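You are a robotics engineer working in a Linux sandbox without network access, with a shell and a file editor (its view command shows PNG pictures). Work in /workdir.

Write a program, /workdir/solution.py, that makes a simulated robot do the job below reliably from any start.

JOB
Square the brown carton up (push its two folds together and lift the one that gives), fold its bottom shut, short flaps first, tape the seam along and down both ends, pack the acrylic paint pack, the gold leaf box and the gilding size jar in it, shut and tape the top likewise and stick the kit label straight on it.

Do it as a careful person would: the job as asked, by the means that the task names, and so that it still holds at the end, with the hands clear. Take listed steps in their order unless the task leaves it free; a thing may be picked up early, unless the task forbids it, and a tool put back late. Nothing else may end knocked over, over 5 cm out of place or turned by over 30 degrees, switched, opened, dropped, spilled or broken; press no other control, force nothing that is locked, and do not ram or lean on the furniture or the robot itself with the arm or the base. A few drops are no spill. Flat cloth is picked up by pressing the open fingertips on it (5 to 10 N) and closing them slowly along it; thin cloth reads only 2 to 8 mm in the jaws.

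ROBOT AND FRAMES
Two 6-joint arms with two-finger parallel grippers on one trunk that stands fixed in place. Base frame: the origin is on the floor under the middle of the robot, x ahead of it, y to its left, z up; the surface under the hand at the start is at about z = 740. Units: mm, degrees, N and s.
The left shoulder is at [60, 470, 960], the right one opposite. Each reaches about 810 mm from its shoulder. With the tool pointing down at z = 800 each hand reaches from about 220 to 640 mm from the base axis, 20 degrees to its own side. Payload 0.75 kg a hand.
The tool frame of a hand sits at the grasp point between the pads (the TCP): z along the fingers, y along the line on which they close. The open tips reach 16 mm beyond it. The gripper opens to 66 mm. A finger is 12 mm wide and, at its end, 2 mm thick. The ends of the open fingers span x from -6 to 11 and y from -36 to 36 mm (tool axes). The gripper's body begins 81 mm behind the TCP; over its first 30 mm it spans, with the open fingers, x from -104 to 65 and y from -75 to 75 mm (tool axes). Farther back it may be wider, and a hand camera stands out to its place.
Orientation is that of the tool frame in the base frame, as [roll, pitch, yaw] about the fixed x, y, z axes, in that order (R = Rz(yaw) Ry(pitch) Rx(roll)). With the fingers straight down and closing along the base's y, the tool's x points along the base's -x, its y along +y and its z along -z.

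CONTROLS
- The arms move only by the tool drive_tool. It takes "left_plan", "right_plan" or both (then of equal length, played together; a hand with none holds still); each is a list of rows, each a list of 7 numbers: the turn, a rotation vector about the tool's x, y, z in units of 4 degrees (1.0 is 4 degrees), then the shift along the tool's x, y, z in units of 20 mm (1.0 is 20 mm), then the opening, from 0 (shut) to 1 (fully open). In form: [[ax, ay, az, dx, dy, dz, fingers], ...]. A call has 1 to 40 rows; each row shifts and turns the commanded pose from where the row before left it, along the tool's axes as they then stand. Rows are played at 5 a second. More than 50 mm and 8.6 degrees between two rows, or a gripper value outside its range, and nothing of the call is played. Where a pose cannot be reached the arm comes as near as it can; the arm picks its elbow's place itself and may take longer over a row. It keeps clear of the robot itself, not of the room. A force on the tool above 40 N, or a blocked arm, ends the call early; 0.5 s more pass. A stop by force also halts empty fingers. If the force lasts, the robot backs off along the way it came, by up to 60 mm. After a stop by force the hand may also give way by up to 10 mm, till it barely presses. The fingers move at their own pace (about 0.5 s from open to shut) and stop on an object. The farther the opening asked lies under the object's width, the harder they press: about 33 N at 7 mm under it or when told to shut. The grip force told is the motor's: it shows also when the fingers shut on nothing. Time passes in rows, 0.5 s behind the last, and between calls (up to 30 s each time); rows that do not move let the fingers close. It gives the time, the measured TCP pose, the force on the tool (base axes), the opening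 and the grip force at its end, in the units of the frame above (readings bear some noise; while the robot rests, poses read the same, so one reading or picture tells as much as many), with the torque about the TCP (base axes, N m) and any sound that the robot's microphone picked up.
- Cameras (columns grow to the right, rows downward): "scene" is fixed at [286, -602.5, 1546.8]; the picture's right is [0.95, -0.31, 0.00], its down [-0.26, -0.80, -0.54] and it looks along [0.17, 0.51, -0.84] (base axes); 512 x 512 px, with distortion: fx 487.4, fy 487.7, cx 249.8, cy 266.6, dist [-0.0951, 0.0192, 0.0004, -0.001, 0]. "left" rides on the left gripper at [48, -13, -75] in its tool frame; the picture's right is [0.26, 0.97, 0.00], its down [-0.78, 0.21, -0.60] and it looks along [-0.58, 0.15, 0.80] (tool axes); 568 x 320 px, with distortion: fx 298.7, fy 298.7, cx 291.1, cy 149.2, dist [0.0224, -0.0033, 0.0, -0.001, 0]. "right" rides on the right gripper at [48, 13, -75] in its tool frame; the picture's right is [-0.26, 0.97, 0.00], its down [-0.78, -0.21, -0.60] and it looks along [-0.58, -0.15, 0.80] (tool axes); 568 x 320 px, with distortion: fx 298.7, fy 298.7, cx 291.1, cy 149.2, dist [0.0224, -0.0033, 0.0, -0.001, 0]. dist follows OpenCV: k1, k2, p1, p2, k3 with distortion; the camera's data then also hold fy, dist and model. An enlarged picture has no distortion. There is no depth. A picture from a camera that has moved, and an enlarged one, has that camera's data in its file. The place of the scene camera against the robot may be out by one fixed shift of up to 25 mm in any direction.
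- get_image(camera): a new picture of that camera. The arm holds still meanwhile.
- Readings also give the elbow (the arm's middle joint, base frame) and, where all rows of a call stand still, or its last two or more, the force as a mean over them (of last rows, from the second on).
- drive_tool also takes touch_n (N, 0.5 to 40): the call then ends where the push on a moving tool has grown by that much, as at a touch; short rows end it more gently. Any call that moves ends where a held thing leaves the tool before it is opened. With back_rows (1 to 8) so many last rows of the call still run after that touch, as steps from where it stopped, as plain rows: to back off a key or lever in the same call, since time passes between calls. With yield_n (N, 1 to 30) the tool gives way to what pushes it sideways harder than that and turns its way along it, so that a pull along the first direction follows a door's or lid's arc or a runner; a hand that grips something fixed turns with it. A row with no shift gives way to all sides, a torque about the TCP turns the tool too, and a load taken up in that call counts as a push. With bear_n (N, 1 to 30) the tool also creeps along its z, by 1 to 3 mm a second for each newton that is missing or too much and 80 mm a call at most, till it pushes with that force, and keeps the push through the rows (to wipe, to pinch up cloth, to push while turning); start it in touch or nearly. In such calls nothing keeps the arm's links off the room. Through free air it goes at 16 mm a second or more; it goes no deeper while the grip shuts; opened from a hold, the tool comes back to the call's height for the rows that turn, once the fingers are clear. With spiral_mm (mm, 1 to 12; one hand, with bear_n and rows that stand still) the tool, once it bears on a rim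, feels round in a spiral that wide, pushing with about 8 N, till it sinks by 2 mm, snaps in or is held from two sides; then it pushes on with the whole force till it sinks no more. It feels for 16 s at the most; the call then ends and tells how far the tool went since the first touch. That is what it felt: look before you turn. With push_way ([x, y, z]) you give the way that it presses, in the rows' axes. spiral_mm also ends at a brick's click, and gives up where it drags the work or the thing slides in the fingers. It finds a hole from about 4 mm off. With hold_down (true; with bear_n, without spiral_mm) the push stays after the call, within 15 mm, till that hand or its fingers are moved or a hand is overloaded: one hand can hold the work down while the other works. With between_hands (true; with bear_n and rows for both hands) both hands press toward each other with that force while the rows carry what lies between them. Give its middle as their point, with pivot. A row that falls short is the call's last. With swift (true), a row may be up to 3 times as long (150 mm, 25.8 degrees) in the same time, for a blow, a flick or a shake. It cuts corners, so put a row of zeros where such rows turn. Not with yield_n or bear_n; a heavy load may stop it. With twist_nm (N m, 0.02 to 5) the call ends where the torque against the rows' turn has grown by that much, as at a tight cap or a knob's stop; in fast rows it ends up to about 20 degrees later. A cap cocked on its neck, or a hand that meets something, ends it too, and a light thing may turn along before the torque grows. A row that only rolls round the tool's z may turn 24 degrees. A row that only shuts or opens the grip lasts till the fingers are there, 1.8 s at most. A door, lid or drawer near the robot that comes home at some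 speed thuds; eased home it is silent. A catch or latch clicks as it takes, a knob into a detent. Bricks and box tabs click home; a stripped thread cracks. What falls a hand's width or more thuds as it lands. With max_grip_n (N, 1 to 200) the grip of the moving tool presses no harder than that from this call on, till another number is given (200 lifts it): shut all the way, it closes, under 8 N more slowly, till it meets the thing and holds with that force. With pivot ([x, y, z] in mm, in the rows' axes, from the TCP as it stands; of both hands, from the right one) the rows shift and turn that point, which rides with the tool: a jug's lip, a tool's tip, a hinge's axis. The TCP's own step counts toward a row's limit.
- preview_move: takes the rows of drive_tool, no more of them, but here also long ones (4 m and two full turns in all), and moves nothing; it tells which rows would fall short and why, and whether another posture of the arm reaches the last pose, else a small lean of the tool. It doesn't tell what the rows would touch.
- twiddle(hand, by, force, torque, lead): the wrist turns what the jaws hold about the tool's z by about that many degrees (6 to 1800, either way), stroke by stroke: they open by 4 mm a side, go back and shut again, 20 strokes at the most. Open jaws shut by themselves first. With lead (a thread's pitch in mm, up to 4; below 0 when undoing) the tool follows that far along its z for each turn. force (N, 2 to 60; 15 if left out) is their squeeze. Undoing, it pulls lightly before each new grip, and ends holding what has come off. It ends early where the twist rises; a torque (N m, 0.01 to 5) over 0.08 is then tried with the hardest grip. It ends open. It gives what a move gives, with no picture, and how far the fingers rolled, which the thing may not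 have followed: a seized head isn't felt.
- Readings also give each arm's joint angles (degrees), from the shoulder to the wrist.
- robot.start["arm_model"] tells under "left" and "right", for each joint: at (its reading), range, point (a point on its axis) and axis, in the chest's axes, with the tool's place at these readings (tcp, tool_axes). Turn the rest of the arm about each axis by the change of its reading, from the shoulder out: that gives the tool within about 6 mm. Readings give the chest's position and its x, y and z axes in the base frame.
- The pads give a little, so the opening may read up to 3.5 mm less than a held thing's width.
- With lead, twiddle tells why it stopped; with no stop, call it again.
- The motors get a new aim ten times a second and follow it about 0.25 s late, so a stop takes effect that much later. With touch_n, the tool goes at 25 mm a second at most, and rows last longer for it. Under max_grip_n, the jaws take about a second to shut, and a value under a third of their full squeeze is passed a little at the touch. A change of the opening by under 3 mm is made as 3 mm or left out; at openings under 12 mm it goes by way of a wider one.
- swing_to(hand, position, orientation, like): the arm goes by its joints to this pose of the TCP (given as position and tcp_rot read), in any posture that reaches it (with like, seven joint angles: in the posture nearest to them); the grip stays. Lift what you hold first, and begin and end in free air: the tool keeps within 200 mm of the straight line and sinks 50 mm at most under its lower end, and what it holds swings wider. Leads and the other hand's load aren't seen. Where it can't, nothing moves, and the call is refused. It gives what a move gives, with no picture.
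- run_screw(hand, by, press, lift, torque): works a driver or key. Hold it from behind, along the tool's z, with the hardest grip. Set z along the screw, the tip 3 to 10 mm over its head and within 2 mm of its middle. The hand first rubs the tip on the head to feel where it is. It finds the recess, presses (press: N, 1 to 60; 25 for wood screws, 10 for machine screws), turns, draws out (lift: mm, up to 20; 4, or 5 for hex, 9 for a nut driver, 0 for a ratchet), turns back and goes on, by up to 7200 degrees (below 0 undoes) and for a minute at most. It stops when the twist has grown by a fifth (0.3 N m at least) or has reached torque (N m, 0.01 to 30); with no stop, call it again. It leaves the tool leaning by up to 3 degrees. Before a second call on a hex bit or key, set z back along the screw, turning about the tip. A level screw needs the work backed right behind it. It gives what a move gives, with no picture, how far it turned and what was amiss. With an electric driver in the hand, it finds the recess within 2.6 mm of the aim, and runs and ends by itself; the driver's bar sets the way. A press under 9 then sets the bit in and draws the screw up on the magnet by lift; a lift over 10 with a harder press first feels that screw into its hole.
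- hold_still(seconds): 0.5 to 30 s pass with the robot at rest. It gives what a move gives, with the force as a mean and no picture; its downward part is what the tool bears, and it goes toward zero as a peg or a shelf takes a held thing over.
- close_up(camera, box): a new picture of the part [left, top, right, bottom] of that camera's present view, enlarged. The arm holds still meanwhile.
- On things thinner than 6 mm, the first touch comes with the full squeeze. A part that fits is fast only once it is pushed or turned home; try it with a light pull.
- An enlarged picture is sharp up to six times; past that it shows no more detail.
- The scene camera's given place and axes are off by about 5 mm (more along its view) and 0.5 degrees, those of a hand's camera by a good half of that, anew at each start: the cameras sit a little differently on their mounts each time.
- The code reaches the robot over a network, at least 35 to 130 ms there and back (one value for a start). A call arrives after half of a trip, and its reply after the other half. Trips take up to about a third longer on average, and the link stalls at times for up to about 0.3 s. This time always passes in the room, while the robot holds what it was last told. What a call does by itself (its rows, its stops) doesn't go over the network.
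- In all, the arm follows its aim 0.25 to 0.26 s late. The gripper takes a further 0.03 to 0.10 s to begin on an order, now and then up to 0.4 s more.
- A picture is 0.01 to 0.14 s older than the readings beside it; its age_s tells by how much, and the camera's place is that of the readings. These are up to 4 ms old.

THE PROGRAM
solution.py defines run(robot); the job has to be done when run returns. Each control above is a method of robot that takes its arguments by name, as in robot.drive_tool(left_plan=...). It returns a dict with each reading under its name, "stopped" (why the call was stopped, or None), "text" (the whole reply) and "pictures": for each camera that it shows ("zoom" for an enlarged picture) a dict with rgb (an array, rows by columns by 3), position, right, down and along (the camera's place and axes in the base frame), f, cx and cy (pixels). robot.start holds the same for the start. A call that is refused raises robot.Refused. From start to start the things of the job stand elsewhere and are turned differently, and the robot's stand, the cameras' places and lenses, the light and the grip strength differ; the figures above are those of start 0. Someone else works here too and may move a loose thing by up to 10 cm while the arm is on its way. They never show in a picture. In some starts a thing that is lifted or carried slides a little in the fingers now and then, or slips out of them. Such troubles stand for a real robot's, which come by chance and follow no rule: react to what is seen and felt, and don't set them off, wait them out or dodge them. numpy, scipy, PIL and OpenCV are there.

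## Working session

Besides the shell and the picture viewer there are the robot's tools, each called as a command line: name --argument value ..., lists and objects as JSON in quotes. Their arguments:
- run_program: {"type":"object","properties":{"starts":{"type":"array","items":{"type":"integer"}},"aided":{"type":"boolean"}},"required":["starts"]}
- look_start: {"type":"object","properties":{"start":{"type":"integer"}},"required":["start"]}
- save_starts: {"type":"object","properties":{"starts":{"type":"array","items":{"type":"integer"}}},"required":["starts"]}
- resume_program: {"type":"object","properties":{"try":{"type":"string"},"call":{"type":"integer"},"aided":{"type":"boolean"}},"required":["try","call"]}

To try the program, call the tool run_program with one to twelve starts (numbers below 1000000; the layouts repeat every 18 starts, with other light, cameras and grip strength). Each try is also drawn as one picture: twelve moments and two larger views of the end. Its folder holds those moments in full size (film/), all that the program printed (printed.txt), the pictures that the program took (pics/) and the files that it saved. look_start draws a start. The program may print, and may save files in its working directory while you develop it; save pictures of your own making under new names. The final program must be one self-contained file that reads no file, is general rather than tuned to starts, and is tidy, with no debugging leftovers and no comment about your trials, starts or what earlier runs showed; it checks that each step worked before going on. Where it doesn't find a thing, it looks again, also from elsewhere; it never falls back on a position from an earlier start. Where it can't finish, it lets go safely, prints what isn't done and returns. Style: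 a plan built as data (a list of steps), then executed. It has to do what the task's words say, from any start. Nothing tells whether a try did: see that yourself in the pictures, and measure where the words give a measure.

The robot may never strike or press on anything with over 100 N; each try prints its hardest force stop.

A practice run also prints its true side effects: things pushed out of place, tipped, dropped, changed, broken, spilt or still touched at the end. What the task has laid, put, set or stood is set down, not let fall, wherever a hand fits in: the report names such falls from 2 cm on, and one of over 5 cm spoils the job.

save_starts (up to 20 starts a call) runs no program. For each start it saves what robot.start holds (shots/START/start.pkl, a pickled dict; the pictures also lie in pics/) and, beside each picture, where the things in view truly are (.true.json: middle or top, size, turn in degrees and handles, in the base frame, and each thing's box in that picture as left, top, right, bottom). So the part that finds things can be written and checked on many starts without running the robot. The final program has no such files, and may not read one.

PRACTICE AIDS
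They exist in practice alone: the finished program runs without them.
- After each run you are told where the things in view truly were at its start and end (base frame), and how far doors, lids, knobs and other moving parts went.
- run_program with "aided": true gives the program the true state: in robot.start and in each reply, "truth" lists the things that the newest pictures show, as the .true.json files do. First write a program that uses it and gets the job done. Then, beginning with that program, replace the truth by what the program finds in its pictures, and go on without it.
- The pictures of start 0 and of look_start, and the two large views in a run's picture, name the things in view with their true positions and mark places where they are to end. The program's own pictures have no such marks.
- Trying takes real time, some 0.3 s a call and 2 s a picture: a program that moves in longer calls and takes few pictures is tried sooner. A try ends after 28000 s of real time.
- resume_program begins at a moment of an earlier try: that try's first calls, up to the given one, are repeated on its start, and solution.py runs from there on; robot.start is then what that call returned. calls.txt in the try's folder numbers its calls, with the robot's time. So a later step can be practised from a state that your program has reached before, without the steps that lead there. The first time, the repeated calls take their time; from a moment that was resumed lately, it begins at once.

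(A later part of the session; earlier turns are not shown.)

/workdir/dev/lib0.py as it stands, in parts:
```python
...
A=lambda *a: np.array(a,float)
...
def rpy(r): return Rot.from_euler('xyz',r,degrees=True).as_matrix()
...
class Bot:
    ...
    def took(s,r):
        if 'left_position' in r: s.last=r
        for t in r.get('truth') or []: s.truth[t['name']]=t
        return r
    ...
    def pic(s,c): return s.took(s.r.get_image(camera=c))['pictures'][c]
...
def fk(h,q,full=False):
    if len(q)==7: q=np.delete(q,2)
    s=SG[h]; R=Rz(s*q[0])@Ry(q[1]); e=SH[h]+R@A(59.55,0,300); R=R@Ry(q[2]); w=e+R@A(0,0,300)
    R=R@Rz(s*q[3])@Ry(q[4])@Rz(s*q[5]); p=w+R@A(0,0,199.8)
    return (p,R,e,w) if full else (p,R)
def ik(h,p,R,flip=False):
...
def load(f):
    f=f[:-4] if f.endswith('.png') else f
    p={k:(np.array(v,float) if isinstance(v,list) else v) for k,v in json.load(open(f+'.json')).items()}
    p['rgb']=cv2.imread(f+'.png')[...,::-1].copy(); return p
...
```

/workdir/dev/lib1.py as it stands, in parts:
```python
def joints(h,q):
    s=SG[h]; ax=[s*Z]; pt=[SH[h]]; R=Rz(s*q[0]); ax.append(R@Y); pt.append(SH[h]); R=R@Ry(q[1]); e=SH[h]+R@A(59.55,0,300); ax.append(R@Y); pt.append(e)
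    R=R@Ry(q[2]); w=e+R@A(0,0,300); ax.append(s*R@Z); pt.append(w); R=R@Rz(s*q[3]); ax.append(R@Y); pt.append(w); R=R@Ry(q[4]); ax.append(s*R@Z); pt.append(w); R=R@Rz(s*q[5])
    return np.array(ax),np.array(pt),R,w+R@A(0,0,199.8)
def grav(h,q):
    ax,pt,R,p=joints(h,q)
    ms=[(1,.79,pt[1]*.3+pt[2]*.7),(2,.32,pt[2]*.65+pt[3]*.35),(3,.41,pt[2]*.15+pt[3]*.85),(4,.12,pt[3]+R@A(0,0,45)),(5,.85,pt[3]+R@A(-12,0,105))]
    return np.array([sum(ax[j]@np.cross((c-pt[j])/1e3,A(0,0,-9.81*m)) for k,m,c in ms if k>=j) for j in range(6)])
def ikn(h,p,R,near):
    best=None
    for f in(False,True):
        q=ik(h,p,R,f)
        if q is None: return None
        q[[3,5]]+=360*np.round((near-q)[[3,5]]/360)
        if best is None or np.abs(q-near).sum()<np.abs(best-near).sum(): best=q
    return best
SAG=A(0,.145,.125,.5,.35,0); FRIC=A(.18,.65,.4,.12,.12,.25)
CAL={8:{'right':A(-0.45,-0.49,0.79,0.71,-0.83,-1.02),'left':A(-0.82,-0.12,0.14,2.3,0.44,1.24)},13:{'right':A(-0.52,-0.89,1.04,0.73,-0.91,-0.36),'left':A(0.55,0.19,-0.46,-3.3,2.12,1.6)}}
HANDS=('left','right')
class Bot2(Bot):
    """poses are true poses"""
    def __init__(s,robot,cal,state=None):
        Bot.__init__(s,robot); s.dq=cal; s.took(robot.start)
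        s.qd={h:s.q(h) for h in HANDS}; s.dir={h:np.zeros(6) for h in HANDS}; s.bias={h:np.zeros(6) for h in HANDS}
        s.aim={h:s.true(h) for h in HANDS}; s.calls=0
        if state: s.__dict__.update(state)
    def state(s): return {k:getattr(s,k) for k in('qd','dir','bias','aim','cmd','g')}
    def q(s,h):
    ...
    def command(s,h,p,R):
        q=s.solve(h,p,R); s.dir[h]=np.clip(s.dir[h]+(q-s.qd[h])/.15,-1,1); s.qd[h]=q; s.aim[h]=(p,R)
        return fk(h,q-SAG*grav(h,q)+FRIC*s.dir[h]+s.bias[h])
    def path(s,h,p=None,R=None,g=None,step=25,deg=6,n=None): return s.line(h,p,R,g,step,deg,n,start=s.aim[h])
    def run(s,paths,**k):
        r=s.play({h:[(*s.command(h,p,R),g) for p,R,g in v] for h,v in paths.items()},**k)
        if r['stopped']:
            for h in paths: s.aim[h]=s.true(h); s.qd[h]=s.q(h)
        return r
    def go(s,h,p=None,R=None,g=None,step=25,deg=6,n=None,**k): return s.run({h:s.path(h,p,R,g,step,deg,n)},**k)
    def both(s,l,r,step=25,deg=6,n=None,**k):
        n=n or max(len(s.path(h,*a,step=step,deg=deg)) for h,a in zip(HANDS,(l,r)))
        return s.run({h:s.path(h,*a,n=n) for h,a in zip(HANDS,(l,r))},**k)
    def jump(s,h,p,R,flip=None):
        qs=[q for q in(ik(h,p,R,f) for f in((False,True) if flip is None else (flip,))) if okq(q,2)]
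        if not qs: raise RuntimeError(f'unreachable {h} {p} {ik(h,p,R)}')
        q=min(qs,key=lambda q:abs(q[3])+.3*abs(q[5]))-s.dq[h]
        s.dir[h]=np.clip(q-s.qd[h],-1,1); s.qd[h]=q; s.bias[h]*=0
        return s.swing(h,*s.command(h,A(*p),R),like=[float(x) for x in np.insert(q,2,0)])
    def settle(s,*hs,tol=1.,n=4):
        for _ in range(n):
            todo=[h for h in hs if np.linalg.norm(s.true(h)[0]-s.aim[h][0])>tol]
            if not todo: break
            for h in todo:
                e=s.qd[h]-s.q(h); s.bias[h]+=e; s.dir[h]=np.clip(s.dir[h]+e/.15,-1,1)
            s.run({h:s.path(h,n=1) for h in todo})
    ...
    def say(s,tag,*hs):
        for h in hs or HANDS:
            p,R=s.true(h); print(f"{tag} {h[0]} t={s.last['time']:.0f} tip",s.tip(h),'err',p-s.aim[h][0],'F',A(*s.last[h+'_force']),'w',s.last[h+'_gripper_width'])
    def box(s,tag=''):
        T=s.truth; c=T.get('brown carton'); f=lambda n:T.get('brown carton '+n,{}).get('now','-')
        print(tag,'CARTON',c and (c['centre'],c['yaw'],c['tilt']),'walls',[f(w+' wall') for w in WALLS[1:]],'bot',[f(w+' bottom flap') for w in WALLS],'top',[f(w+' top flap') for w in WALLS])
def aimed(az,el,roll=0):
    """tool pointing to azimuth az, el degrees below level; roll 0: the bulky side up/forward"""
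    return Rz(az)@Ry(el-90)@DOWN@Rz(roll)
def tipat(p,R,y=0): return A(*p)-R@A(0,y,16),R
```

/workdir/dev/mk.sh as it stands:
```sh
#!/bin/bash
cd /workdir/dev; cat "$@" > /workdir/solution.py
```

run_program --starts '[8]' --aided true

```text
start 8: the program ran to its end; ended at 26 s after 29 calls; force stops 0; side effects: kit carton is still touched; kit carton right is still touched; kit carton left is still touched; picture: runs/009_start8/film.png
truly, at the start (base frame, mm): brown carton middle [460.0, -75.0, 742.0], turned -90.0 degrees; acrylic paint pack middle [429.0, 278.0, 754.0], turned -23.0 degrees; brown carton inside top [415.0, -75.0, 818.0], turned -90.0 degrees; gold leaf box middle [326.0, 116.0, 756.0], turned -108.0 degrees; gilding size jar middle [459.0, 153.0, 760.0], turned -18.0 degrees; kit label middle [555.0, 140.0, 815.0], turned -90.0 degrees; brown carton front bottom flap middle [371.0, -75.0, 742.0], turned to 0.0 degrees (shut 90.0, open 0.0); brown carton left bottom flap middle [375.0, -45.0, 748.0], turned to 0.0 degrees (shut 90.0, open 0.0); brown carton back bottom flap middle [371.0, -225.0, 751.0], turned to 0.0 degrees (shut 90.0, open 0.0); brown carton right bottom flap middle [375.0, -255.0, 744.0], turned to -0.0 degrees (shut 90.0, open 0.0); brown carton left wall middle [460.0, -45.0, 748.0], turned to 2.0 degrees (shut 90.0, open 0.0); brown carton back wall middle [460.0, -225.0, 751.0], turned to 178.0 degrees (shut 90.0, open 0.0); brown carton right wall middle [460.0, -255.0, 744.0], turned to 2.0 degrees (shut 90.0, open 0.0); label feeder middle [581.0, 140.0, 777.0], turned -90.0 degrees; brown carton left top flap middle [545.0, -45.0, 748.0], turned to 0.0 degrees (shut 90.0, open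 0.0); brown carton front top flap middle [549.0, -75.0, 742.0], turned to 0.0 degrees (shut 90.0, open 0.0)
truly, at the end (base frame, mm): brown carton middle [476.0, -78.0, 750.0], turned -92.0 degrees; acrylic paint pack middle [429.0, 278.0, 754.0], turned -23.0 degrees; brown carton inside top [431.0, -70.0, 827.0], turned -92.0 degrees; gold leaf box middle [326.0, 116.0, 756.0], turned -108.0 degrees; gilding size jar middle [459.0, 153.0, 760.0], turned -18.0 degrees; kit label middle [555.0, 140.0, 815.0], turned -90.0 degrees; brown carton left wall middle [477.0, -47.0, 754.0], turned to 2.0 degrees (shut 90.0, open 0.0); brown carton right wall middle [470.0, -257.0, 768.0], turned to 2.0 degrees (shut 90.0, open 0.0); brown carton back wall middle [471.0, -227.0, 772.0], turned to 178.0 degrees (shut 90.0, open 0.0); brown carton right bottom flap middle [385.0, -254.0, 768.0], turned to -0.0 degrees (shut 90.0, open 0.0); brown carton left bottom flap middle [392.0, -45.0, 754.0], turned to 0.0 degrees (shut 90.0, open 0.0); brown carton left top flap middle [562.0, -50.0, 754.0], turned to 0.0 degrees (shut 90.0, open 0.0); brown carton right top flap middle [555.0, -260.0, 768.0], turned to -0.0 degrees (shut 90.0, open 0.0); red tape gun middle [474.0, -466.0, 769.0], turned 10.0 degrees; brown carton back bottom flap middle [382.0, -224.0, 772.0], turned to 0.0 degrees (shut 90.0, open 0.0); brown carton front bottom flap middle [387.0, -75.0, 750.0], turned to -0.0 degrees (shut 90.0, open 0.0)
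truly, parts that move: brown carton front bottom flap turns from 90 (shut) to 0 (open) degrees: 0 at the start, 0 to 0 on the way, -0 at the end; brown carton left bottom flap turns from 90 (shut) to 0 (open) degrees: 0 at the start, 0 to 0 on the way, 0 at the end; brown carton back bottom flap turns from 90 (shut) to 0 (open) degrees: 0 at the start, 0 to 0 on the way, 0 at the end; brown carton right bottom flap turns from 90 (shut) to 0 (open) degrees: -0 at the start, -0 to -0 on the way, -0 at the end; brown carton left wall turns from 90 (shut) to 0 (open) degrees: 2 at the start, 2 to 2 on the way, 2 at the end; brown carton back wall turns from 90 (shut) to 0 (open) degrees: 178 at the start, 178 to 178 on the way, 178 at the end; brown carton right wall turns from 90 (shut) to 0 (open) degrees: 2 at the start, 2 to 2 on the way, 2 at the end; brown carton left top flap turns from 90 (shut) to 0 (open) degrees: 0 at the start, 0 to 0 on the way, 0 at the end
1.7  17.7   6. ] w 0.0
push5 r t=19 tip [ 460.  -333.2  743.6] err [  4.7 -20.1  -1.9] F [-2.1 -9.5  0.7] w 0.0
 CARTON ([467.0, -77.0, 742.0], -91.0, 0) walls [2.0, 178.0, 2.0] bot [-0.0, -0.0, 0.0, 0.0] top [-0.0, -0.0, 0.0, 0.0]
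push6 l t=20 tip [470.1  26.9 740. ] err [15.  18.7 -0.9] F [-11.2  19.8   6.9] w 0.0
push6 r t=20 tip [ 461.3 -333.7  744.1] err [  5.9 -24.5  -2.1] F [ -2.1 -12.5  -0.8] w 0.0
 CARTON ([470.0, -78.0, 742.0], -91.0, 0) walls [2.0, 178.0, 2.0] bot [-0.0, -0.0, 0.0, 0.0] top [-0.0, -0.0, 0.0, 0.0]
push7 l t=21 tip [472.6  26.6 740.2] err [17.5 22.4 -0.7] F [-12.4  21.4   7. ] w 0.0
push7 r t=21 tip [ 461.7 -334.1  744. ] err [  6.3 -28.9  -2.8] F [ -0.6 -12.2   0. ] w 0.0
 CARTON ([472.0, -78.0, 742.0], -91.0, 0) walls [2.0, 178.0, 2.0] bot [-0.0, -0.0, 0.0, 0.0] top [-0.0, -0.0, 0.0, 0.0]
push8 l t=22 tip [476.4  25.8 740.1] err [21.2 25.5 -0.8] F [-12.   23.3   7.5] w 0.0
push8 r t=22 tip [ 463.1 -334.5  744.5] err [  7.7 -33.3  -3. ] F [ -1.9 -14.6  -0.1] w 0.0
 CARTON ([475.0, -78.0, 742.0], -92.0, 0) walls [2.0, 178.0, 2.0] bot [-0.0, -0.0, 0.0, 0.0] top [-0.0, -0.0, 0.0, 0.0]
a1 r t=23 tip [ 463.6 -334.1  749.1] err [  8.1 -33.4  -3.4] F [  0.8 -14.1  -6.1] w 0.0
 CARTON ([476.0, -78.0, 743.0], -92.0, 1) walls [2.0, 178.0, 2.0] bot [-0.0, -0.0, 0.0, 0.0] top [-0.0, -0.0, 0.0, 0.0]
a2 r t=23 tip [ 462.7 -333.9  752.6] err [  7.3 -33.7  -4.9] F [  0.3 -15.   -7.3] w 0.0
 CARTON ([475.0, -78.0, 744.0], -92.0, 1) walls [2.0, 178.0, 2.0] bot [-0.0, -0.0, 0.0, 0.0] top [-0.0, -0.0, 0.0, 0.0]
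a3 r t=24 tip [ 463.  -333.9  758.5] err [  7.6 -34.2  -4. ] F [ -0.4 -14.1  -6.9] w 0.0
 CARTON ([476.0, -78.0, 746.0], -92.0, 2) walls [2.0, 178.0, 2.0] bot [-0.0, -0.0, 0.0, 0.0] top [-0.0, -0.0, 0.0, 0.0]
a4 r t=25 tip [ 462.8 -333.4  763.1] err [  7.4 -34.2  -4.4] F [ -0.8 -14.6  -6.1] w 0.0
 CARTON ([476.0, -78.0, 748.0], -92.0, 3) walls [2.0, 178.0, 2.0] bot [-0.0, -0.0, 0.0, 0.0] top [-0.0, -0.0, 0.0, 0.0]
a5 r t=26 tip [ 463.  -333.3  767.6] err [  7.6 -34.5  -4.9] F [ -1.6 -15.6  -5.8] w 0.0
 CARTON ([476.0, -78.0, 749.0], -92.0, 4) walls [2.0, 178.0, 2.0] bot [-0.0, -0.0, 0.0, 0.0] top [-0.0, -0.0, 0.0, 0.0]
a6 r t=26 tip [ 463.3 -332.8  772.8] err [  7.9 -34.5  -4.7] F [ -1.  -14.2  -5.5] w 0.0
 CARTON ([476.0, -78.0, 750.0], -92.0, 5) walls [2.0, 178.0, 2.0] bot [-0.0, -0.0, 0.0, 0.0] top [-0.0, -0.0, 0.0, 0.0]
 CARTON ([476.0, -78.0, 750.0], -92.0, 5) walls [2.0, 178.0, 2.0] bot [-0.0, -0.0, 0.0, 0.0] top [-0.0, -0.0, 0.0, 0.0]
```

```bash
cd /workdir; cat > dev/t2.py <<'E'
for f in('lib0','vis0','lib1'): exec(open(f'/workdir/dev/{f}.py').read())
np.set_printoptions(precision=3)
for run in('007_start8','007_start13'):
  rec=pickle.load(open(f'/workdir/dev/{run}.pkl','rb'))
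  for h in('right','left'):
    rs=[r for r in rec if r['h']==h]; E=[];G=[];T=[];S=[];last=np.zeros(6)
    for r in rs:
        q=np.delete(r['r'][h+'_joint angles'],2); q=ikn(h,A(*r['r'][h+'_position']),rpy(r['r'][h+'_tcp_rot']),q); qc=ikn(h,*r['cmd'],q)
        ax,pt,R,p=joints(h,q); tau=np.cross(ax,(p-pt)/1e3)@A(*r['r'][h+'_force'])+ax@A(*r['r'][h+'_wrist_torque'])
        E.append(q-qc); G.append(grav(h,q)); T.append(tau); S.append(np.sign(q-last)); last=q
    E,G,T,S=map(np.array,(E,G,T,S)); out=[]
    for j in range(6):
        M=np.column_stack([T[:,j],G[:,j]]); x=np.linalg.lstsq(M[:,:1] if j==0 else M,E[:,j],rcond=None)[0]
        out.append(f"{x} r{np.std(E[:,j]-M[:,:len(x)]@x):.2f} f{np.percentile(np.abs(T[:,j]),80):.2f}")
    print(run,h,' | '.join(out))
E
python3 dev/t2.py
```

```text
007_start8 right [0.05] r0.25 f1.06 | [0.097 0.116] r0.66 f1.17 | [0.165 0.117] r0.20 f2.84 | [0.089 0.88 ] r0.19 f0.35 | [-0.021  0.652] r0.19 f2.14 | [2.248 3.078] r0.20 f0.12
007_start8 left [0.01] r0.16 f1.32 | [0.138 0.133] r0.77 f1.46 | [0.159 0.114] r0.27 f2.94 | [-0.072  0.635] r0.24 f0.28 | [-0.024  0.734] r0.23 f2.99 | [3.317 0.545] r0.28 f0.13
007_start13 right [0.164] r0.26 f0.89 | [0.346 0.112] r0.53 f1.22 | [0.209 0.126] r0.18 f2.40 | [0.034 0.679] r0.21 f0.40 | [-0.081  0.268] r0.20 f1.76 | [2.606 0.368] r0.19 f0.11
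007_start13 left [0.062] r0.23 f1.65 | [0.182 0.113] r0.73 f2.10 | [0.202 0.137] r0.27 f3.28 | [-0.352  1.061] r0.35 f0.34 | [-0.046  0.245] r0.22 f2.94 | [2.727 1.598] r0.40 f0.13
```

```bash
cd /workdir; python3 - <<'E'
s=open('dev/lib1.py').read()
s=s.replace("HANDS=('left','right')","HANDS=('left','right')\nCOMP=A(.66,.115,.126,.4,.7,2.7)")
s=s.replace("s.calls=0\n","s.calls=0; s.force={h:np.zeros(3) for h in HANDS}; s.rec=[]\n")
s=s.replace("return fk(h,q-SAG*grav(h,q)+FRIC*s.dir[h]+s.bias[h])","ax,pt,R,p=joints(h,q); tau=np.cross(ax,(p+16*R[:,2]-pt)/1e3)@s.force[h]\n        return fk(h,q-SAG*grav(h,q)+FRIC*s.dir[h]+s.bias[h]+COMP*tau)")
s=s.replace("        if r['stopped']:\n            for h in paths: s.aim","        s.rec.append({h:dict(q=s.q(h),qc=ikn(h,*s.cmd[h],s.q(h)),qd=s.qd[h],F=A(*r[h+'_force']),T=A(*r[h+'_wrist_torque']),ff=s.force[h].copy()) for h in HANDS})\n        if r['stopped']:\n            for h in paths: s.aim")
s=s.replace("'cmd','g')}","'cmd','g','force')}")
open('dev/lib1.py','w').write(s)
E
cat > dev/e3.py <<'E'
def run(robot):
    b=Bot2(robot,CAL[13])
    RL=aimed(-90,50,90); RR=aimed(90,60,0)
    b.jump('left',*tipat((400,-10,900),RL)); b.jump('right',*tipat((400,-390,900),RR))
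    b.pic('right'); print(b.truth.get('red tape gun'))
    b.both((*tipat((400,-12,755),RL),0),(*tipat((400,-392,755),RR),0))
    b.settle(*HANDS)
    for z in(746,742,740):
        b.both(tipat((400,-12,z),RL),tipat((400,-392,z+3),RR)); b.say(f'z{z}')
    pl,pr=A(400,-18.5,741),A(400,-385,745.5)
    b.both(tipat(pl,RL),tipat(pr,RR)); b.say('close'); b.pic('scene'); b.box()
    for F in(5,10,15,20,25,30,34):
        b.force['left']=A(0,-F,0); b.force['right']=A(0,F,0)
        r=b.both(tipat(pl,RL),tipat(pr,RR),n=2); b.say(f'push{F}'); b.box()
        if r['stopped']: break
    b.pic('left'); b.pic('right')
    for a in range(1,5):
        b.go('right',*tipat(pr+A(0,a*.5,a*6),RR),step=6); b.say(f'a{a}','right'); b.box()
    b.pic('scene'); b.box()
    pickle.dump(b.rec,open('rec.pkl','wb'))
E
dev/mk.sh lib0.py vis0.py lib1.py e3.py
```

```text
(no output)
```

run_program --starts '[13]' --aided true

```text
start 13: the program crashed; ended at 7 s after 3 calls; force stops 0; side effects: none; picture: runs/010_start13/film.png
truly, at the start (base frame, mm): brown carton middle [410.0, -125.0, 742.0], turned -90.0 degrees; acrylic paint pack middle [320.0, 199.0, 754.0], turned 149.0 degrees; brown carton inside top [365.0, -125.0, 818.0], turned -90.0 degrees; gold leaf box middle [301.0, 39.0, 756.0], turned 50.0 degrees; gilding size jar middle [423.0, 211.0, 760.0], turned 166.0 degrees; kit label middle [505.0, 90.0, 815.0], turned -90.0 degrees; brown carton left bottom flap middle [325.0, -95.0, 748.0], turned to 0.0 degrees (shut 90.0, open 0.0); brown carton front bottom flap middle [321.0, -125.0, 742.0], turned to 0.0 degrees (shut 90.0, open 0.0); brown carton left wall middle [410.0, -95.0, 748.0], turned to 2.0 degrees (shut 90.0, open 0.0);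 brown carton back bottom flap middle [321.0, -275.0, 751.0], turned to 0.0 degrees (shut 90.0, open 0.0); brown carton back wall middle [410.0, -275.0, 751.0], turned to 178.0 degrees (shut 90.0, open 0.0); brown carton right bottom flap middle [325.0, -305.0, 744.0], turned to -0.0 degrees (shut 90.0, open 0.0); brown carton left top flap middle [495.0, -95.0, 748.0], turned to 0.0 degrees (shut 90.0, open 0.0); label feeder middle [531.0, 90.0, 777.0], turned -90.0 degrees; brown carton front top flap middle [499.0, -125.0, 742.0], turned to 0.0 degrees (shut 90.0, open 0.0); brown carton right wall middle [410.0, -305.0, 744.0], turned to 2.0 degrees (shut 90.0, open 0.0)
truly, at the end (base frame, mm): brown carton middle [410.0, -125.0, 742.0], turned -90.0 degrees; acrylic paint pack middle [320.0, 199.0, 754.0], turned 149.0 degrees; brown carton inside top [365.0, -125.0, 818.0], turned -90.0 degrees; gold leaf box middle [301.0, 39.0, 756.0], turned 50.0 degrees; gilding size jar middle [423.0, 211.0, 760.0], turned 166.0 degrees; kit label middle [505.0, 90.0, 815.0], turned -90.0 degrees; brown carton left wall middle [410.0, -95.0, 748.0], turned to 2.0 degrees (shut 90.0, open 0.0); red tape gun middle [424.0, -516.0, 769.0], turned 10.0 degrees; brown carton right wall middle [410.0, -305.0, 744.0], turned to 2.0 degrees (shut 90.0, open 0.0); brown carton left bottom flap middle [325.0, -95.0, 748.0], turned to 0.0 degrees (shut 90.0, open 0.0); brown carton back wall middle [410.0, -275.0, 751.0], turned to 178.0 degrees (shut 90.0, open 0.0); brown carton right bottom flap middle [325.0, -305.0, 744.0], turned to -0.0 degrees (shut 90.0, open 0.0); brown carton left top flap middle [495.0, -95.0, 748.0], turned to 0.0 degrees (shut 90.0, open 0.0);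 label feeder middle [531.0, 90.0, 777.0], turned -90.0 degrees; brown carton right top flap middle [495.0, -305.0, 744.0], turned to -0.0 degrees (shut 90.0, open 0.0); brown carton back bottom flap middle [321.0, -275.0, 751.0], turned to 0.0 degrees (shut 90.0, open 0.0)
truly, parts that move: brown carton left bottom flap turns from 90 (shut) to 0 (open) degrees: 0 at the start, 0 to 0 on the way, 0 at the end; brown carton front bottom flap turns from 90 (shut) to 0 (open) degrees: 0 at the start, 0 to 0 on the way, 0 at the end; brown carton left wall turns from 90 (shut) to 0 (open) degrees: 2 at the start, 2 to 2 on the way, 2 at the end; brown carton back bottom flap turns from 90 (shut) to 0 (open) degrees: 0 at the start, 0 to 0 on the way, 0 at the end; brown carton back wall turns from 90 (shut) to 0 (open) degrees: 178 at the start, 178 to 178 on the way, 178 at the end; brown carton right bottom flap turns from 90 (shut) to 0 (open) degrees: -0 at the start, -0 to -0 on the way, -0 at the end; brown carton left top flap turns from 90 (shut) to 0 (open) degrees: 0 at the start, 0 to 0 on the way, 0 at the end; brown carton front top flap turns from 90 (shut) to 0 (open) degrees: 0 at the start, 0 to 0 on the way, 0 at the end
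{'name': 'red tape gun', 'centre': [424.0, -516.0, 769.0], 'size': [307.0, 125.0, 58.0], 'yaw': 10.0, 'tilt': 0, 'foot_top_z': [740.0, 798.0], 'handles': [[335.0, -549.0, 769.0]]}
Traceback (most recent call last):
  File "solution.py", line 281, in run
    b.both((*tipat((400,-12,755),RL),0),(*tipat((400,-392,755),RR),0))
    ~~~~~~^^^^^^^^^^^^^^^^^^^^^^^^^^^^^^^^^^^^^^^^^^^^^^^^^^^^^^^^^^^^
  File "solution.py", line 251, in both
    return s.run({h:s.path(h,*a,n=n) for h,a in zip(HANDS,(l,r))},**k)
           ~~~~~^^^^^^^^^^^^^^^^^^^^^^^^^^^^^^^^^^^^^^^^^^^^^^^^^^^^^^
  File "solution.py", line 243, in run
    r=s.play({h:[(*s.command(h,p,R),g) for p,R,g in v] for h,v in paths.items()},**k)
                   ~~~~~~~~~^^^^^^^
  File "solution.py", line 238, in command
    q=s.solve(h,p,R); s.dir[h]=np.clip(s.dir[h]+(q-s.qd[h])/.15,-1,1); s.qd[h]=q; s.aim[h]=(p,R)
  File "solution.py", line 235, in solve
    if not okq(q): raise RuntimeError(f'unreachable {h} {p} {R[:,2]} {q}')
                   ^^^^^^^^^^^^^^^^^^^^^^^^^^^^^^^^^^^^^^^^^^^^^^^^^^^^^^^
RuntimeError: unreachable left [400.   -1.4 791.4] [ 0.  -0.6 -0.8] [  45.2   43.9   85.4   56.2   33.  -178.6]
```

```bash
cd /workdir; sed -i 's/RL=aimed(-90,50,90)/RL=aimed(-80,52,80)/' dev/e3.py; dev/mk.sh lib0.py vis0.py lib1.py e3.py; python3 - <<'E'
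exec(open('/workdir/solution.py').read())
for z in(900,740): print(ik('left',*tipat((400,-18,z),aimed(-80,52,80))),aimed(-80,52,80)[:,0])
E
```

```text
[  48.4   30.2   83.3   32.1   37.4 -132.3] [ 0.9  0.3 -0.1]
[  48.4   47.6   86.4   57.8   22.4 -161.6] [ 0.9  0.3 -0.1]
```

run_program --starts '[13]' --aided true

```text
start 13: the program crashed; ended at 23 s after 23 calls; force stops 0; side effects: kit carton is still touched; kit carton right is still touched; kit carton left is still touched; picture: runs/011_start13/film.png
truly, at the start (base frame, mm): brown carton middle [410.0, -125.0, 742.0], turned -90.0 degrees; acrylic paint pack middle [320.0, 199.0, 754.0], turned 149.0 degrees; brown carton inside top [365.0, -125.0, 818.0], turned -90.0 degrees; gold leaf box middle [301.0, 39.0, 756.0], turned 50.0 degrees; gilding size jar middle [423.0, 211.0, 760.0], turned 166.0 degrees; kit label middle [505.0, 90.0, 815.0], turned -90.0 degrees; brown carton left bottom flap middle [325.0, -95.0, 748.0], turned to 0.0 degrees (shut 90.0, open 0.0); brown carton front bottom flap middle [321.0, -125.0, 742.0], turned to 0.0 degrees (shut 90.0, open 0.0); brown carton left wall middle [410.0, -95.0, 748.0], turned to 2.0 degrees (shut 90.0, open 0.0); brown carton back bottom flap middle [321.0, -275.0, 751.0], turned to 0.0 degrees (shut 90.0, open 0.0); brown carton back wall middle [410.0, -275.0, 751.0], turned to 178.0 degrees (shut 90.0, open 0.0); brown carton right bottom flap middle [325.0, -305.0, 744.0], turned to -0.0 degrees (shut 90.0, open 0.0); brown carton left top flap middle [495.0, -95.0, 748.0], turned to 0.0 degrees (shut 90.0, open 0.0); label feeder middle [531.0, 90.0, 777.0], turned -90.0 degrees; brown carton front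 top flap middle [499.0, -125.0, 742.0], turned to 0.0 degrees (shut 90.0, open 0.0); brown carton right wall middle [410.0, -305.0, 744.0], turned to 2.0 degrees (shut 90.0, open 0.0)
truly, at the end (base frame, mm): brown carton middle [410.0, -128.0, 742.0], turned -90.0 degrees; acrylic paint pack middle [320.0, 199.0, 754.0], turned 149.0 degrees; brown carton inside top [366.0, -128.0, 818.0], turned -90.0 degrees; gold leaf box middle [301.0, 39.0, 756.0], turned 50.0 degrees; gilding size jar middle [423.0, 211.0, 760.0], turned 166.0 degrees; kit label middle [505.0, 90.0, 815.0], turned -90.0 degrees; brown carton left wall middle [410.0, -98.0, 748.0], turned to 2.0 degrees (shut 90.0, open 0.0); brown carton right wall middle [410.0, -308.0, 744.0], turned to 2.0 degrees (shut 90.0, open 0.0); brown carton right bottom flap middle [325.0, -308.0, 744.0], turned to -0.0 degrees (shut 90.0, open 0.0); brown carton left bottom flap middle [325.0, -98.0, 748.0], turned to 0.0 degrees (shut 90.0, open 0.0); brown carton back wall middle [410.0, -278.0, 751.0], turned to 178.0 degrees (shut 90.0, open 0.0); red tape gun middle [424.0, -516.0, 769.0], turned 10.0 degrees; brown carton left top flap middle [495.0, -98.0, 748.0], turned to 0.0 degrees (shut 90.0, open 0.0); brown carton right top flap middle [495.0, -308.0, 744.0], turned to -0.0 degrees (shut 90.0, open 0.0); brown carton back bottom flap middle [321.0, -278.0, 751.0], turned to 0.0 degrees (shut 90.0, open 0.0); brown carton front top flap middle [499.0, -128.0, 742.0], turned to 0.0 degrees (shut 90.0, open 0.0)
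truly, parts that move: brown carton left bottom flap turns from 90 (shut) to 0 (open) degrees: 0 at the start, 0 to 0 on the way, 0 at the end; brown carton front bottom flap turns from 90 (shut) to 0 (open) degrees: 0 at the start, 0 to 0 on the way, 0 at the end; brown carton left wall turns from 90 (shut) to 0 (open) degrees: 2 at the start, 2 to 2 on the way, 2 at the end; brown carton back bottom flap turns from 90 (shut) to 0 (open) degrees: 0 at the start, 0 to 0 on the way, 0 at the end; brown carton back wall turns from 90 (shut) to 0 (open) degrees: 178 at the start, 178 to 178 on the way, 178 at the end; brown carton right bottom flap turns from 90 (shut) to 0 (open) degrees: -0 at the start, -0 to -0 on the way, -0 at the end; brown carton left top flap turns from 90 (shut) to 0 (open) degrees: 0 at the start, 0 to 0 on the way, 0 at the end; brown carton front top flap turns from 90 (shut) to 0 (open) degrees: 0 at the start, 0 to 0 on the way, 0 at the end
  -0.6  2.4] F [ 1.1 19.9 10.7] w 0.0
push20 r t=20 tip [ 400.8 -386.2  747.3] err [ 0.7 -1.2  1.9] F [  0.9 -19.2  -4.5] w 0.0
 CARTON ([410.0, -128.0, 742.0], -90.0, 0) walls [2.0, 178.0, 2.0] bot [0.0, -0.0, 0.0, 0.0] top [0.0, -0.0, 0.0, 0.0]
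push25 l t=20 tip [403.1 -19.6 744.1] err [ 3. -1.  3.] F [ 2.5 22.  11.1] w 0.0
push25 r t=20 tip [ 399.5 -386.   747.7] err [-0.5 -1.   2.2] F [  0.8 -23.5  -5.3] w 0.0
 CARTON ([410.0, -128.0, 742.0], -90.0, 0) walls [2.0, 178.0, 2.0] bot [0.0, -0.0, 0.0, 0.0] top [0.0, -0.0, 0.0, 0.0]
push30 l t=22 tip [403.  -19.8 744.1] err [ 2.9 -1.2  3. ] F [ 2.2 26.4 11.6] w 0.0
push30 r t=22 tip [ 399.3 -385.9  747.8] err [-0.6 -0.9  2.3] F [  4.8 -29.5  -3.8] w 0.0
 CARTON ([410.0, -128.0, 742.0], -90.0, 0) walls [2.0, 178.0, 2.0] bot [0.0, -0.0, 0.0, 0.0] top [0.0, -0.0, 0.0, 0.0]
STOP stopped in row 2 (left hand): the arm was blocked; the commanded pose is now the measured one
push34 l t=23 tip [403.3 -18.8 744.3] err [0. 0. 0.] F [-2.   4.   2.4] w 0.0
push34 r t=23 tip [ 399.5 -386.6  747.5] err [0. 0. 0.] F [ 2.  -1.5 -0.8] w 0.0
 CARTON ([410.0, -128.0, 742.0], -90.0, 0) walls [2.0, 178.0, 2.0] bot [0.0, -0.0, 0.0, 0.0] top [0.0, -0.0, 0.0, 0.0]
Traceback (most recent call last):
  File "solution.py", line 293, in run
    b.go('right',*tipat(pr+A(0,a*.5,a*6),RR),step=6); b.say(f'a{a}','right'); b.box()
    ~~~~^^^^^^^^^^^^^^^^^^^^^^^^^^^^^^^^^^^^^^^^^^^^
  File "solution.py", line 248, in go
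    def go(s,h,p=None,R=None,g=None,step=25,deg=6,n=None,**k): return s.run({h:s.path(h,p,R,g,step,deg,n)},**k)
                                                                      ~~~~~^^^^^^^^^^^^^^^^^^^^^^^^^^^^^^^^^^^^
  File "solution.py", line 243, in run
    r=s.play({h:[(*s.command(h,p,R),g) for p,R,g in v] for h,v in paths.items()},**k)
  File "solution.py", line 44, in play
    r=s.took(s.r.drive_tool(**{h+'_plan':s.rows(h,v[i:i+40]) for h,v in paths.items()},**k))
             ~~~~~~~~~~~~~~^^^^^^^^^^^^^^^^^^^^^^^^^^^^^^^^^^^^^^^^^^^^^^^^^^^^^^^^^^^^^^^^
Refused: row 1 steps farther than a row can; nothing moved
```

```bash
cd /workdir; cat > dev/e3.py <<'E'
def run(robot):
    b=Bot2(robot,CAL[13])
    RL=aimed(-80,54,80); RR=aimed(80,54,-80)
    b.jump('left',*tipat((378,-10,900),RL)); b.jump('right',*tipat((368,-390,900),RR))
    b.both((*tipat((378,-12,755),RL),0),(*tipat((368,-390,755),RR),0))
    b.pic('scene')
    b.settle(*HANDS)
    for zl,zr in((742,748),(742,750),(742,752),(744.5,749),(746,749),(746,751)):
        c=b.truth['brown carton']['centre'][1]
        pl,pr=A(378,c+105+1,zl),A(368,c-255-1,zr)
        b.force={h:np.zeros(3) for h in HANDS}
        b.both(tipat(pl+3*Y,RL),tipat(pr-3*Y,RR),n=4); b.settle(*HANDS,tol=.7)
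        for F in(3,10,18,26):
            b.force['left']=A(0,-F,0); b.force['right']=A(0,F,0)
            r=b.both(tipat(pl,RL),tipat(pr,RR),n=2)
        b.say(f'push{zl,zr}'); b.box()
        b.took(robot.hold_still(seconds=5)); b.box()
        if b.truth['brown carton left wall']['now']>5: break
        for F in(14,0):
            b.force['left']=A(0,-F,0); b.force['right']=A(0,F,0)
            r=b.both(tipat(pl,RL),tipat(pr,RR),n=2)
    b.pic('left'); b.pic('right')
    b.pic('scene'); b.box()
    pickle.dump(b.rec,open('rec.pkl','wb'))
E
dev/mk.sh lib0.py vis0.py lib1.py e3.py;python3 - <<'E'
exec(open('/workdir/solution.py').read())
for z in(900,740): print(ik('right',*tipat((368,-385,z),aimed(80,54,-80))),aimed(80,54,-80)[:,0])
E
```

```text
[ -7.9  -1.1 129.5  43.4  58.7 166.4] [ 0.9 -0.3 -0.1]
[ -7.9  27.6 133.5  67.6  39.4 130.6] [ 0.9 -0.3 -0.1]
```

run_program --starts '[13]' --aided true

```text
start 13: the program ran to its end; ended at 113 s after 83 calls; force stops 0; side effects: kit carton right is still touched; kit carton back is still touched; kit carton left is still touched; picture: runs/012_start13/film.png
truly, at the start (base frame, mm): brown carton middle [410.0, -125.0, 742.0], turned -90.0 degrees; acrylic paint pack middle [320.0, 199.0, 754.0], turned 149.0 degrees; brown carton inside top [365.0, -125.0, 818.0], turned -90.0 degrees; gold leaf box middle [301.0, 39.0, 756.0], turned 50.0 degrees; gilding size jar middle [423.0, 211.0, 760.0], turned 166.0 degrees; kit label middle [505.0, 90.0, 815.0], turned -90.0 degrees; brown carton left bottom flap middle [325.0, -95.0, 748.0], turned to 0.0 degrees (shut 90.0, open 0.0); brown carton front bottom flap middle [321.0, -125.0, 742.0], turned to 0.0 degrees (shut 90.0,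 open 0.0); brown carton left wall middle [410.0, -95.0, 748.0], turned to 2.0 degrees (shut 90.0, open 0.0); brown carton back bottom flap middle [321.0, -275.0, 751.0], turned to 0.0 degrees (shut 90.0, open 0.0); brown carton back wall middle [410.0, -275.0, 751.0], turned to 178.0 degrees (shut 90.0, open 0.0); brown carton right bottom flap middle [325.0, -305.0, 744.0], turned to -0.0 degrees (shut 90.0, open 0.0); brown carton left top flap middle [495.0, -95.0, 748.0], turned to 0.0 degrees (shut 90.0, open 0.0); label feeder middle [531.0, 90.0, 777.0], turned -90.0 degrees; brown carton front top flap middle [499.0, -125.0, 742.0], turned to 0.0 degrees (shut 90.0, open 0.0); brown carton right wall middle [410.0, -305.0, 744.0], turned to 2.0 degrees (shut 90.0, open 0.0)
truly, at the end (base frame, mm): brown carton middle [405.0, -142.0, 742.0], turned -89.0 degrees; acrylic paint pack middle [320.0, 199.0, 754.0], turned 149.0 degrees; brown carton inside top [360.0, -143.0, 818.0], turned -89.0 degrees; gold leaf box middle [301.0, 39.0, 756.0], turned 50.0 degrees; gilding size jar middle [423.0, 211.0, 760.0], turned 166.0 degrees; kit label middle [505.0, 90.0, 815.0], turned -90.0 degrees; brown carton left wall middle [404.0, -112.0, 750.0], turned to 3.2 degrees (shut 90.0, open 0.0); brown carton right wall middle [407.0, -322.0, 746.0], turned to 3.2 degrees (shut 90.0, open 0.0); brown carton left bottom flap middle [320.0, -113.0, 750.0], turned to 0.0 degrees (shut 90.0, open 0.0); brown carton back wall middle [407.0, -292.0, 754.0], turned to 176.8 degrees (shut 90.0, open 0.0); brown carton back bottom flap middle [318.0, -293.0, 754.0], turned to 0.0 degrees (shut 90.0, open 0.0); red tape gun middle [424.0, -516.0, 769.0], turned 10.0 degrees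; brown carton front bottom flap middle [316.0, -143.0, 742.0], turned to 0.0 degrees (shut 90.0, open 0.0); brown carton left top flap middle [489.0, -111.0, 750.0], turned to 0.0 degrees (shut 90.0, open 0.0); brown carton right top flap middle [492.0, -321.0, 746.0], turned to 0.1 degrees (shut 90.0, open 0.0); brown carton front top flap middle [494.0, -141.0, 742.0], turned to 0.2 degrees (shut 90.0, open 0.0)
truly, parts that move: brown carton left bottom flap turns from 90 (shut) to 0 (open) degrees: 0 at the start, 0 to 0 on the way, 0 at the end; brown carton front bottom flap turns from 90 (shut) to 0 (open) degrees: 0 at the start, 0 to 0 on the way, 0 at the end; brown carton left wall turns from 90 (shut) to 0 (open) degrees: 2 at the start, 2 to 3.8 on the way, 3.2 at the end; brown carton back bottom flap turns from 90 (shut) to 0 (open) degrees: 0 at the start, 0 to 0 on the way, 0 at the end; brown carton back wall turns from 90 (shut) to 0 (open) degrees: 178 at the start, 176.2 to 178 on the way, 176.8 at the end; brown carton right bottom flap turns from 90 (shut) to 0 (open) degrees: -0 at the start, -0 to -0 on the way, -0 at the end; brown carton left top flap turns from 90 (shut) to 0 (open) degrees: 0 at the start, 0 to 0 on the way, 0 at the end; brown carton front top flap turns from 90 (shut) to 0 (open) degrees: 0 at the start, 0 to 0.2 on the way, 0.2 at the end
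0.2] w 0.0
 CARTON ([413.0, -127.0, 742.0], -91.0, 0) walls [2.3, 177.7, 2.3] bot [0.0, -0.0, 0.0, 0.0] top [0.0, -0.0, '-', 0.0]
 CARTON ([413.0, -127.0, 742.0], -91.0, 0) walls [2.4, 177.6, 2.4] bot [0.0, -0.0, 0.0, 0.0] top [0.0, -0.0, '-', 0.0]
push(742, 750) l t=37 tip [374.2 -20.9 743.4] err [-3.5  1.   1.5] F [ 1.4 24.  15.8] w 0.0
push(742, 750) r t=37 tip [ 366.7 -384.9  752.1] err [-1.3 -0.9  2.1] F [  1.1 -25.1  -5.8] w 0.0
 CARTON ([405.0, -129.0, 742.0], -90.0, 0) walls [3.0, 177.0, 3.0] bot [0.0, -0.0, 0.0, 0.0] top [0.1, 0.0, '-', 0.0]
 CARTON ([405.0, -129.0, 742.0], -90.0, 0) walls [3.2, 176.8, 3.2] bot [0.0, -0.0, 0.0, 0.0] top [0.1, 0.0, '-', 0.0]
push(742, 752) l t=54 tip [387.  -23.5 742.8] err [ 8.6 -0.4  0.7] F [ 4.8 19.1 16.5] w 0.0
push(742, 752) r t=54 tip [ 366.1 -386.7  753.9] err [-1.9 -1.8  1.9] F [ -0.4 -23.2  -5.6] w 0.0
 CARTON ([412.0, -132.0, 742.0], -92.0, 0) walls [3.7, 176.3, 3.7] bot [0.0, -0.0, 0.0, 0.0] top [0.2, 0.0, '-', 0.0]
 CARTON ([412.0, -132.0, 742.0], -92.0, 0) walls [3.8, 176.2, 3.8] bot [0.0, -0.0, 0.0, 0.0] top [0.2, 0.0, '-', 0.0]
push(744.5, 749) l t=71 tip [382.7 -25.  743.6] err [ 4.6  2.  -0.9] F [-0.3 21.4 12.8] w 0.0
push(744.5, 749) r t=71 tip [ 365.5 -389.2  749.7] err [-2.4 -0.2  0.7] F [ -2.7 -19.   -5. ] w 0.0
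 CARTON ([410.0, -134.0, 742.0], -91.0, 0) walls [2.1, 177.9, 2.1] bot [0.0, -0.0, 0.0, 0.0] top [0.2, 0.0, '-', 0.0]
 CARTON ([410.0, -134.0, 742.0], -91.0, 0) walls [2.3, 177.7, 2.3] bot [0.0, -0.0, 0.0, 0.0] top [0.2, 0.0, '-', 0.0]
push(746, 749) l t=87 tip [376.  -31.1 744.3] err [-1.9  0.8 -1.6] F [ 0.2 24.   8.1] w 0.0
push(746, 749) r t=87 tip [ 368.9 -395.2  749.7] err [ 0.9 -1.3  0.6] F [ -0.5 -25.2  -0.8] w 0.0
 CARTON ([404.0, -139.0, 742.0], -89.0, 0) walls [2.1, 177.9, 2.1] bot [0.0, -0.0, 0.0, 0.0] top [0.2, 0.1, '-', 0.0]
 CARTON ([404.0, -139.0, 742.0], -89.0, 0) walls [2.1, 177.9, 2.1] bot [0.0, -0.0, 0.0, 0.0] top [0.2, 0.1, '-', 0.0]
push(746, 751) l t=104 tip [378.8 -33.3 747.9] err [0.7 0.6 1.9] F [-2.5 25.8  7.5] w 0.0
push(746, 751) r t=104 tip [ 369.5 -397.5  753.1] err [ 1.4 -1.5  2.1] F [  4.  -24.7  -5.7] w 0.0
 CARTON ([403.0, -141.0, 742.0], -89.0, 0) walls [3.3, 176.7, 3.3] bot [0.0, -0.0, 0.0, 0.0] top [0.2, 0.1, '-', 0.0]
 CARTON ([403.0, -141.0, 742.0], -89.0, 0) walls [3.5, 176.5, 3.5] bot [0.0, -0.0, 0.0, 0.0] top [0.2, 0.1, '-', 0.0]
 CARTON ([405.0, -142.0, 742.0], -89.0, 0) walls [3.2, 176.8, 3.2] bot [0.0, -0.0, 0.0, 0.0] top [0.2, 0.1, '-', 0.0]
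```

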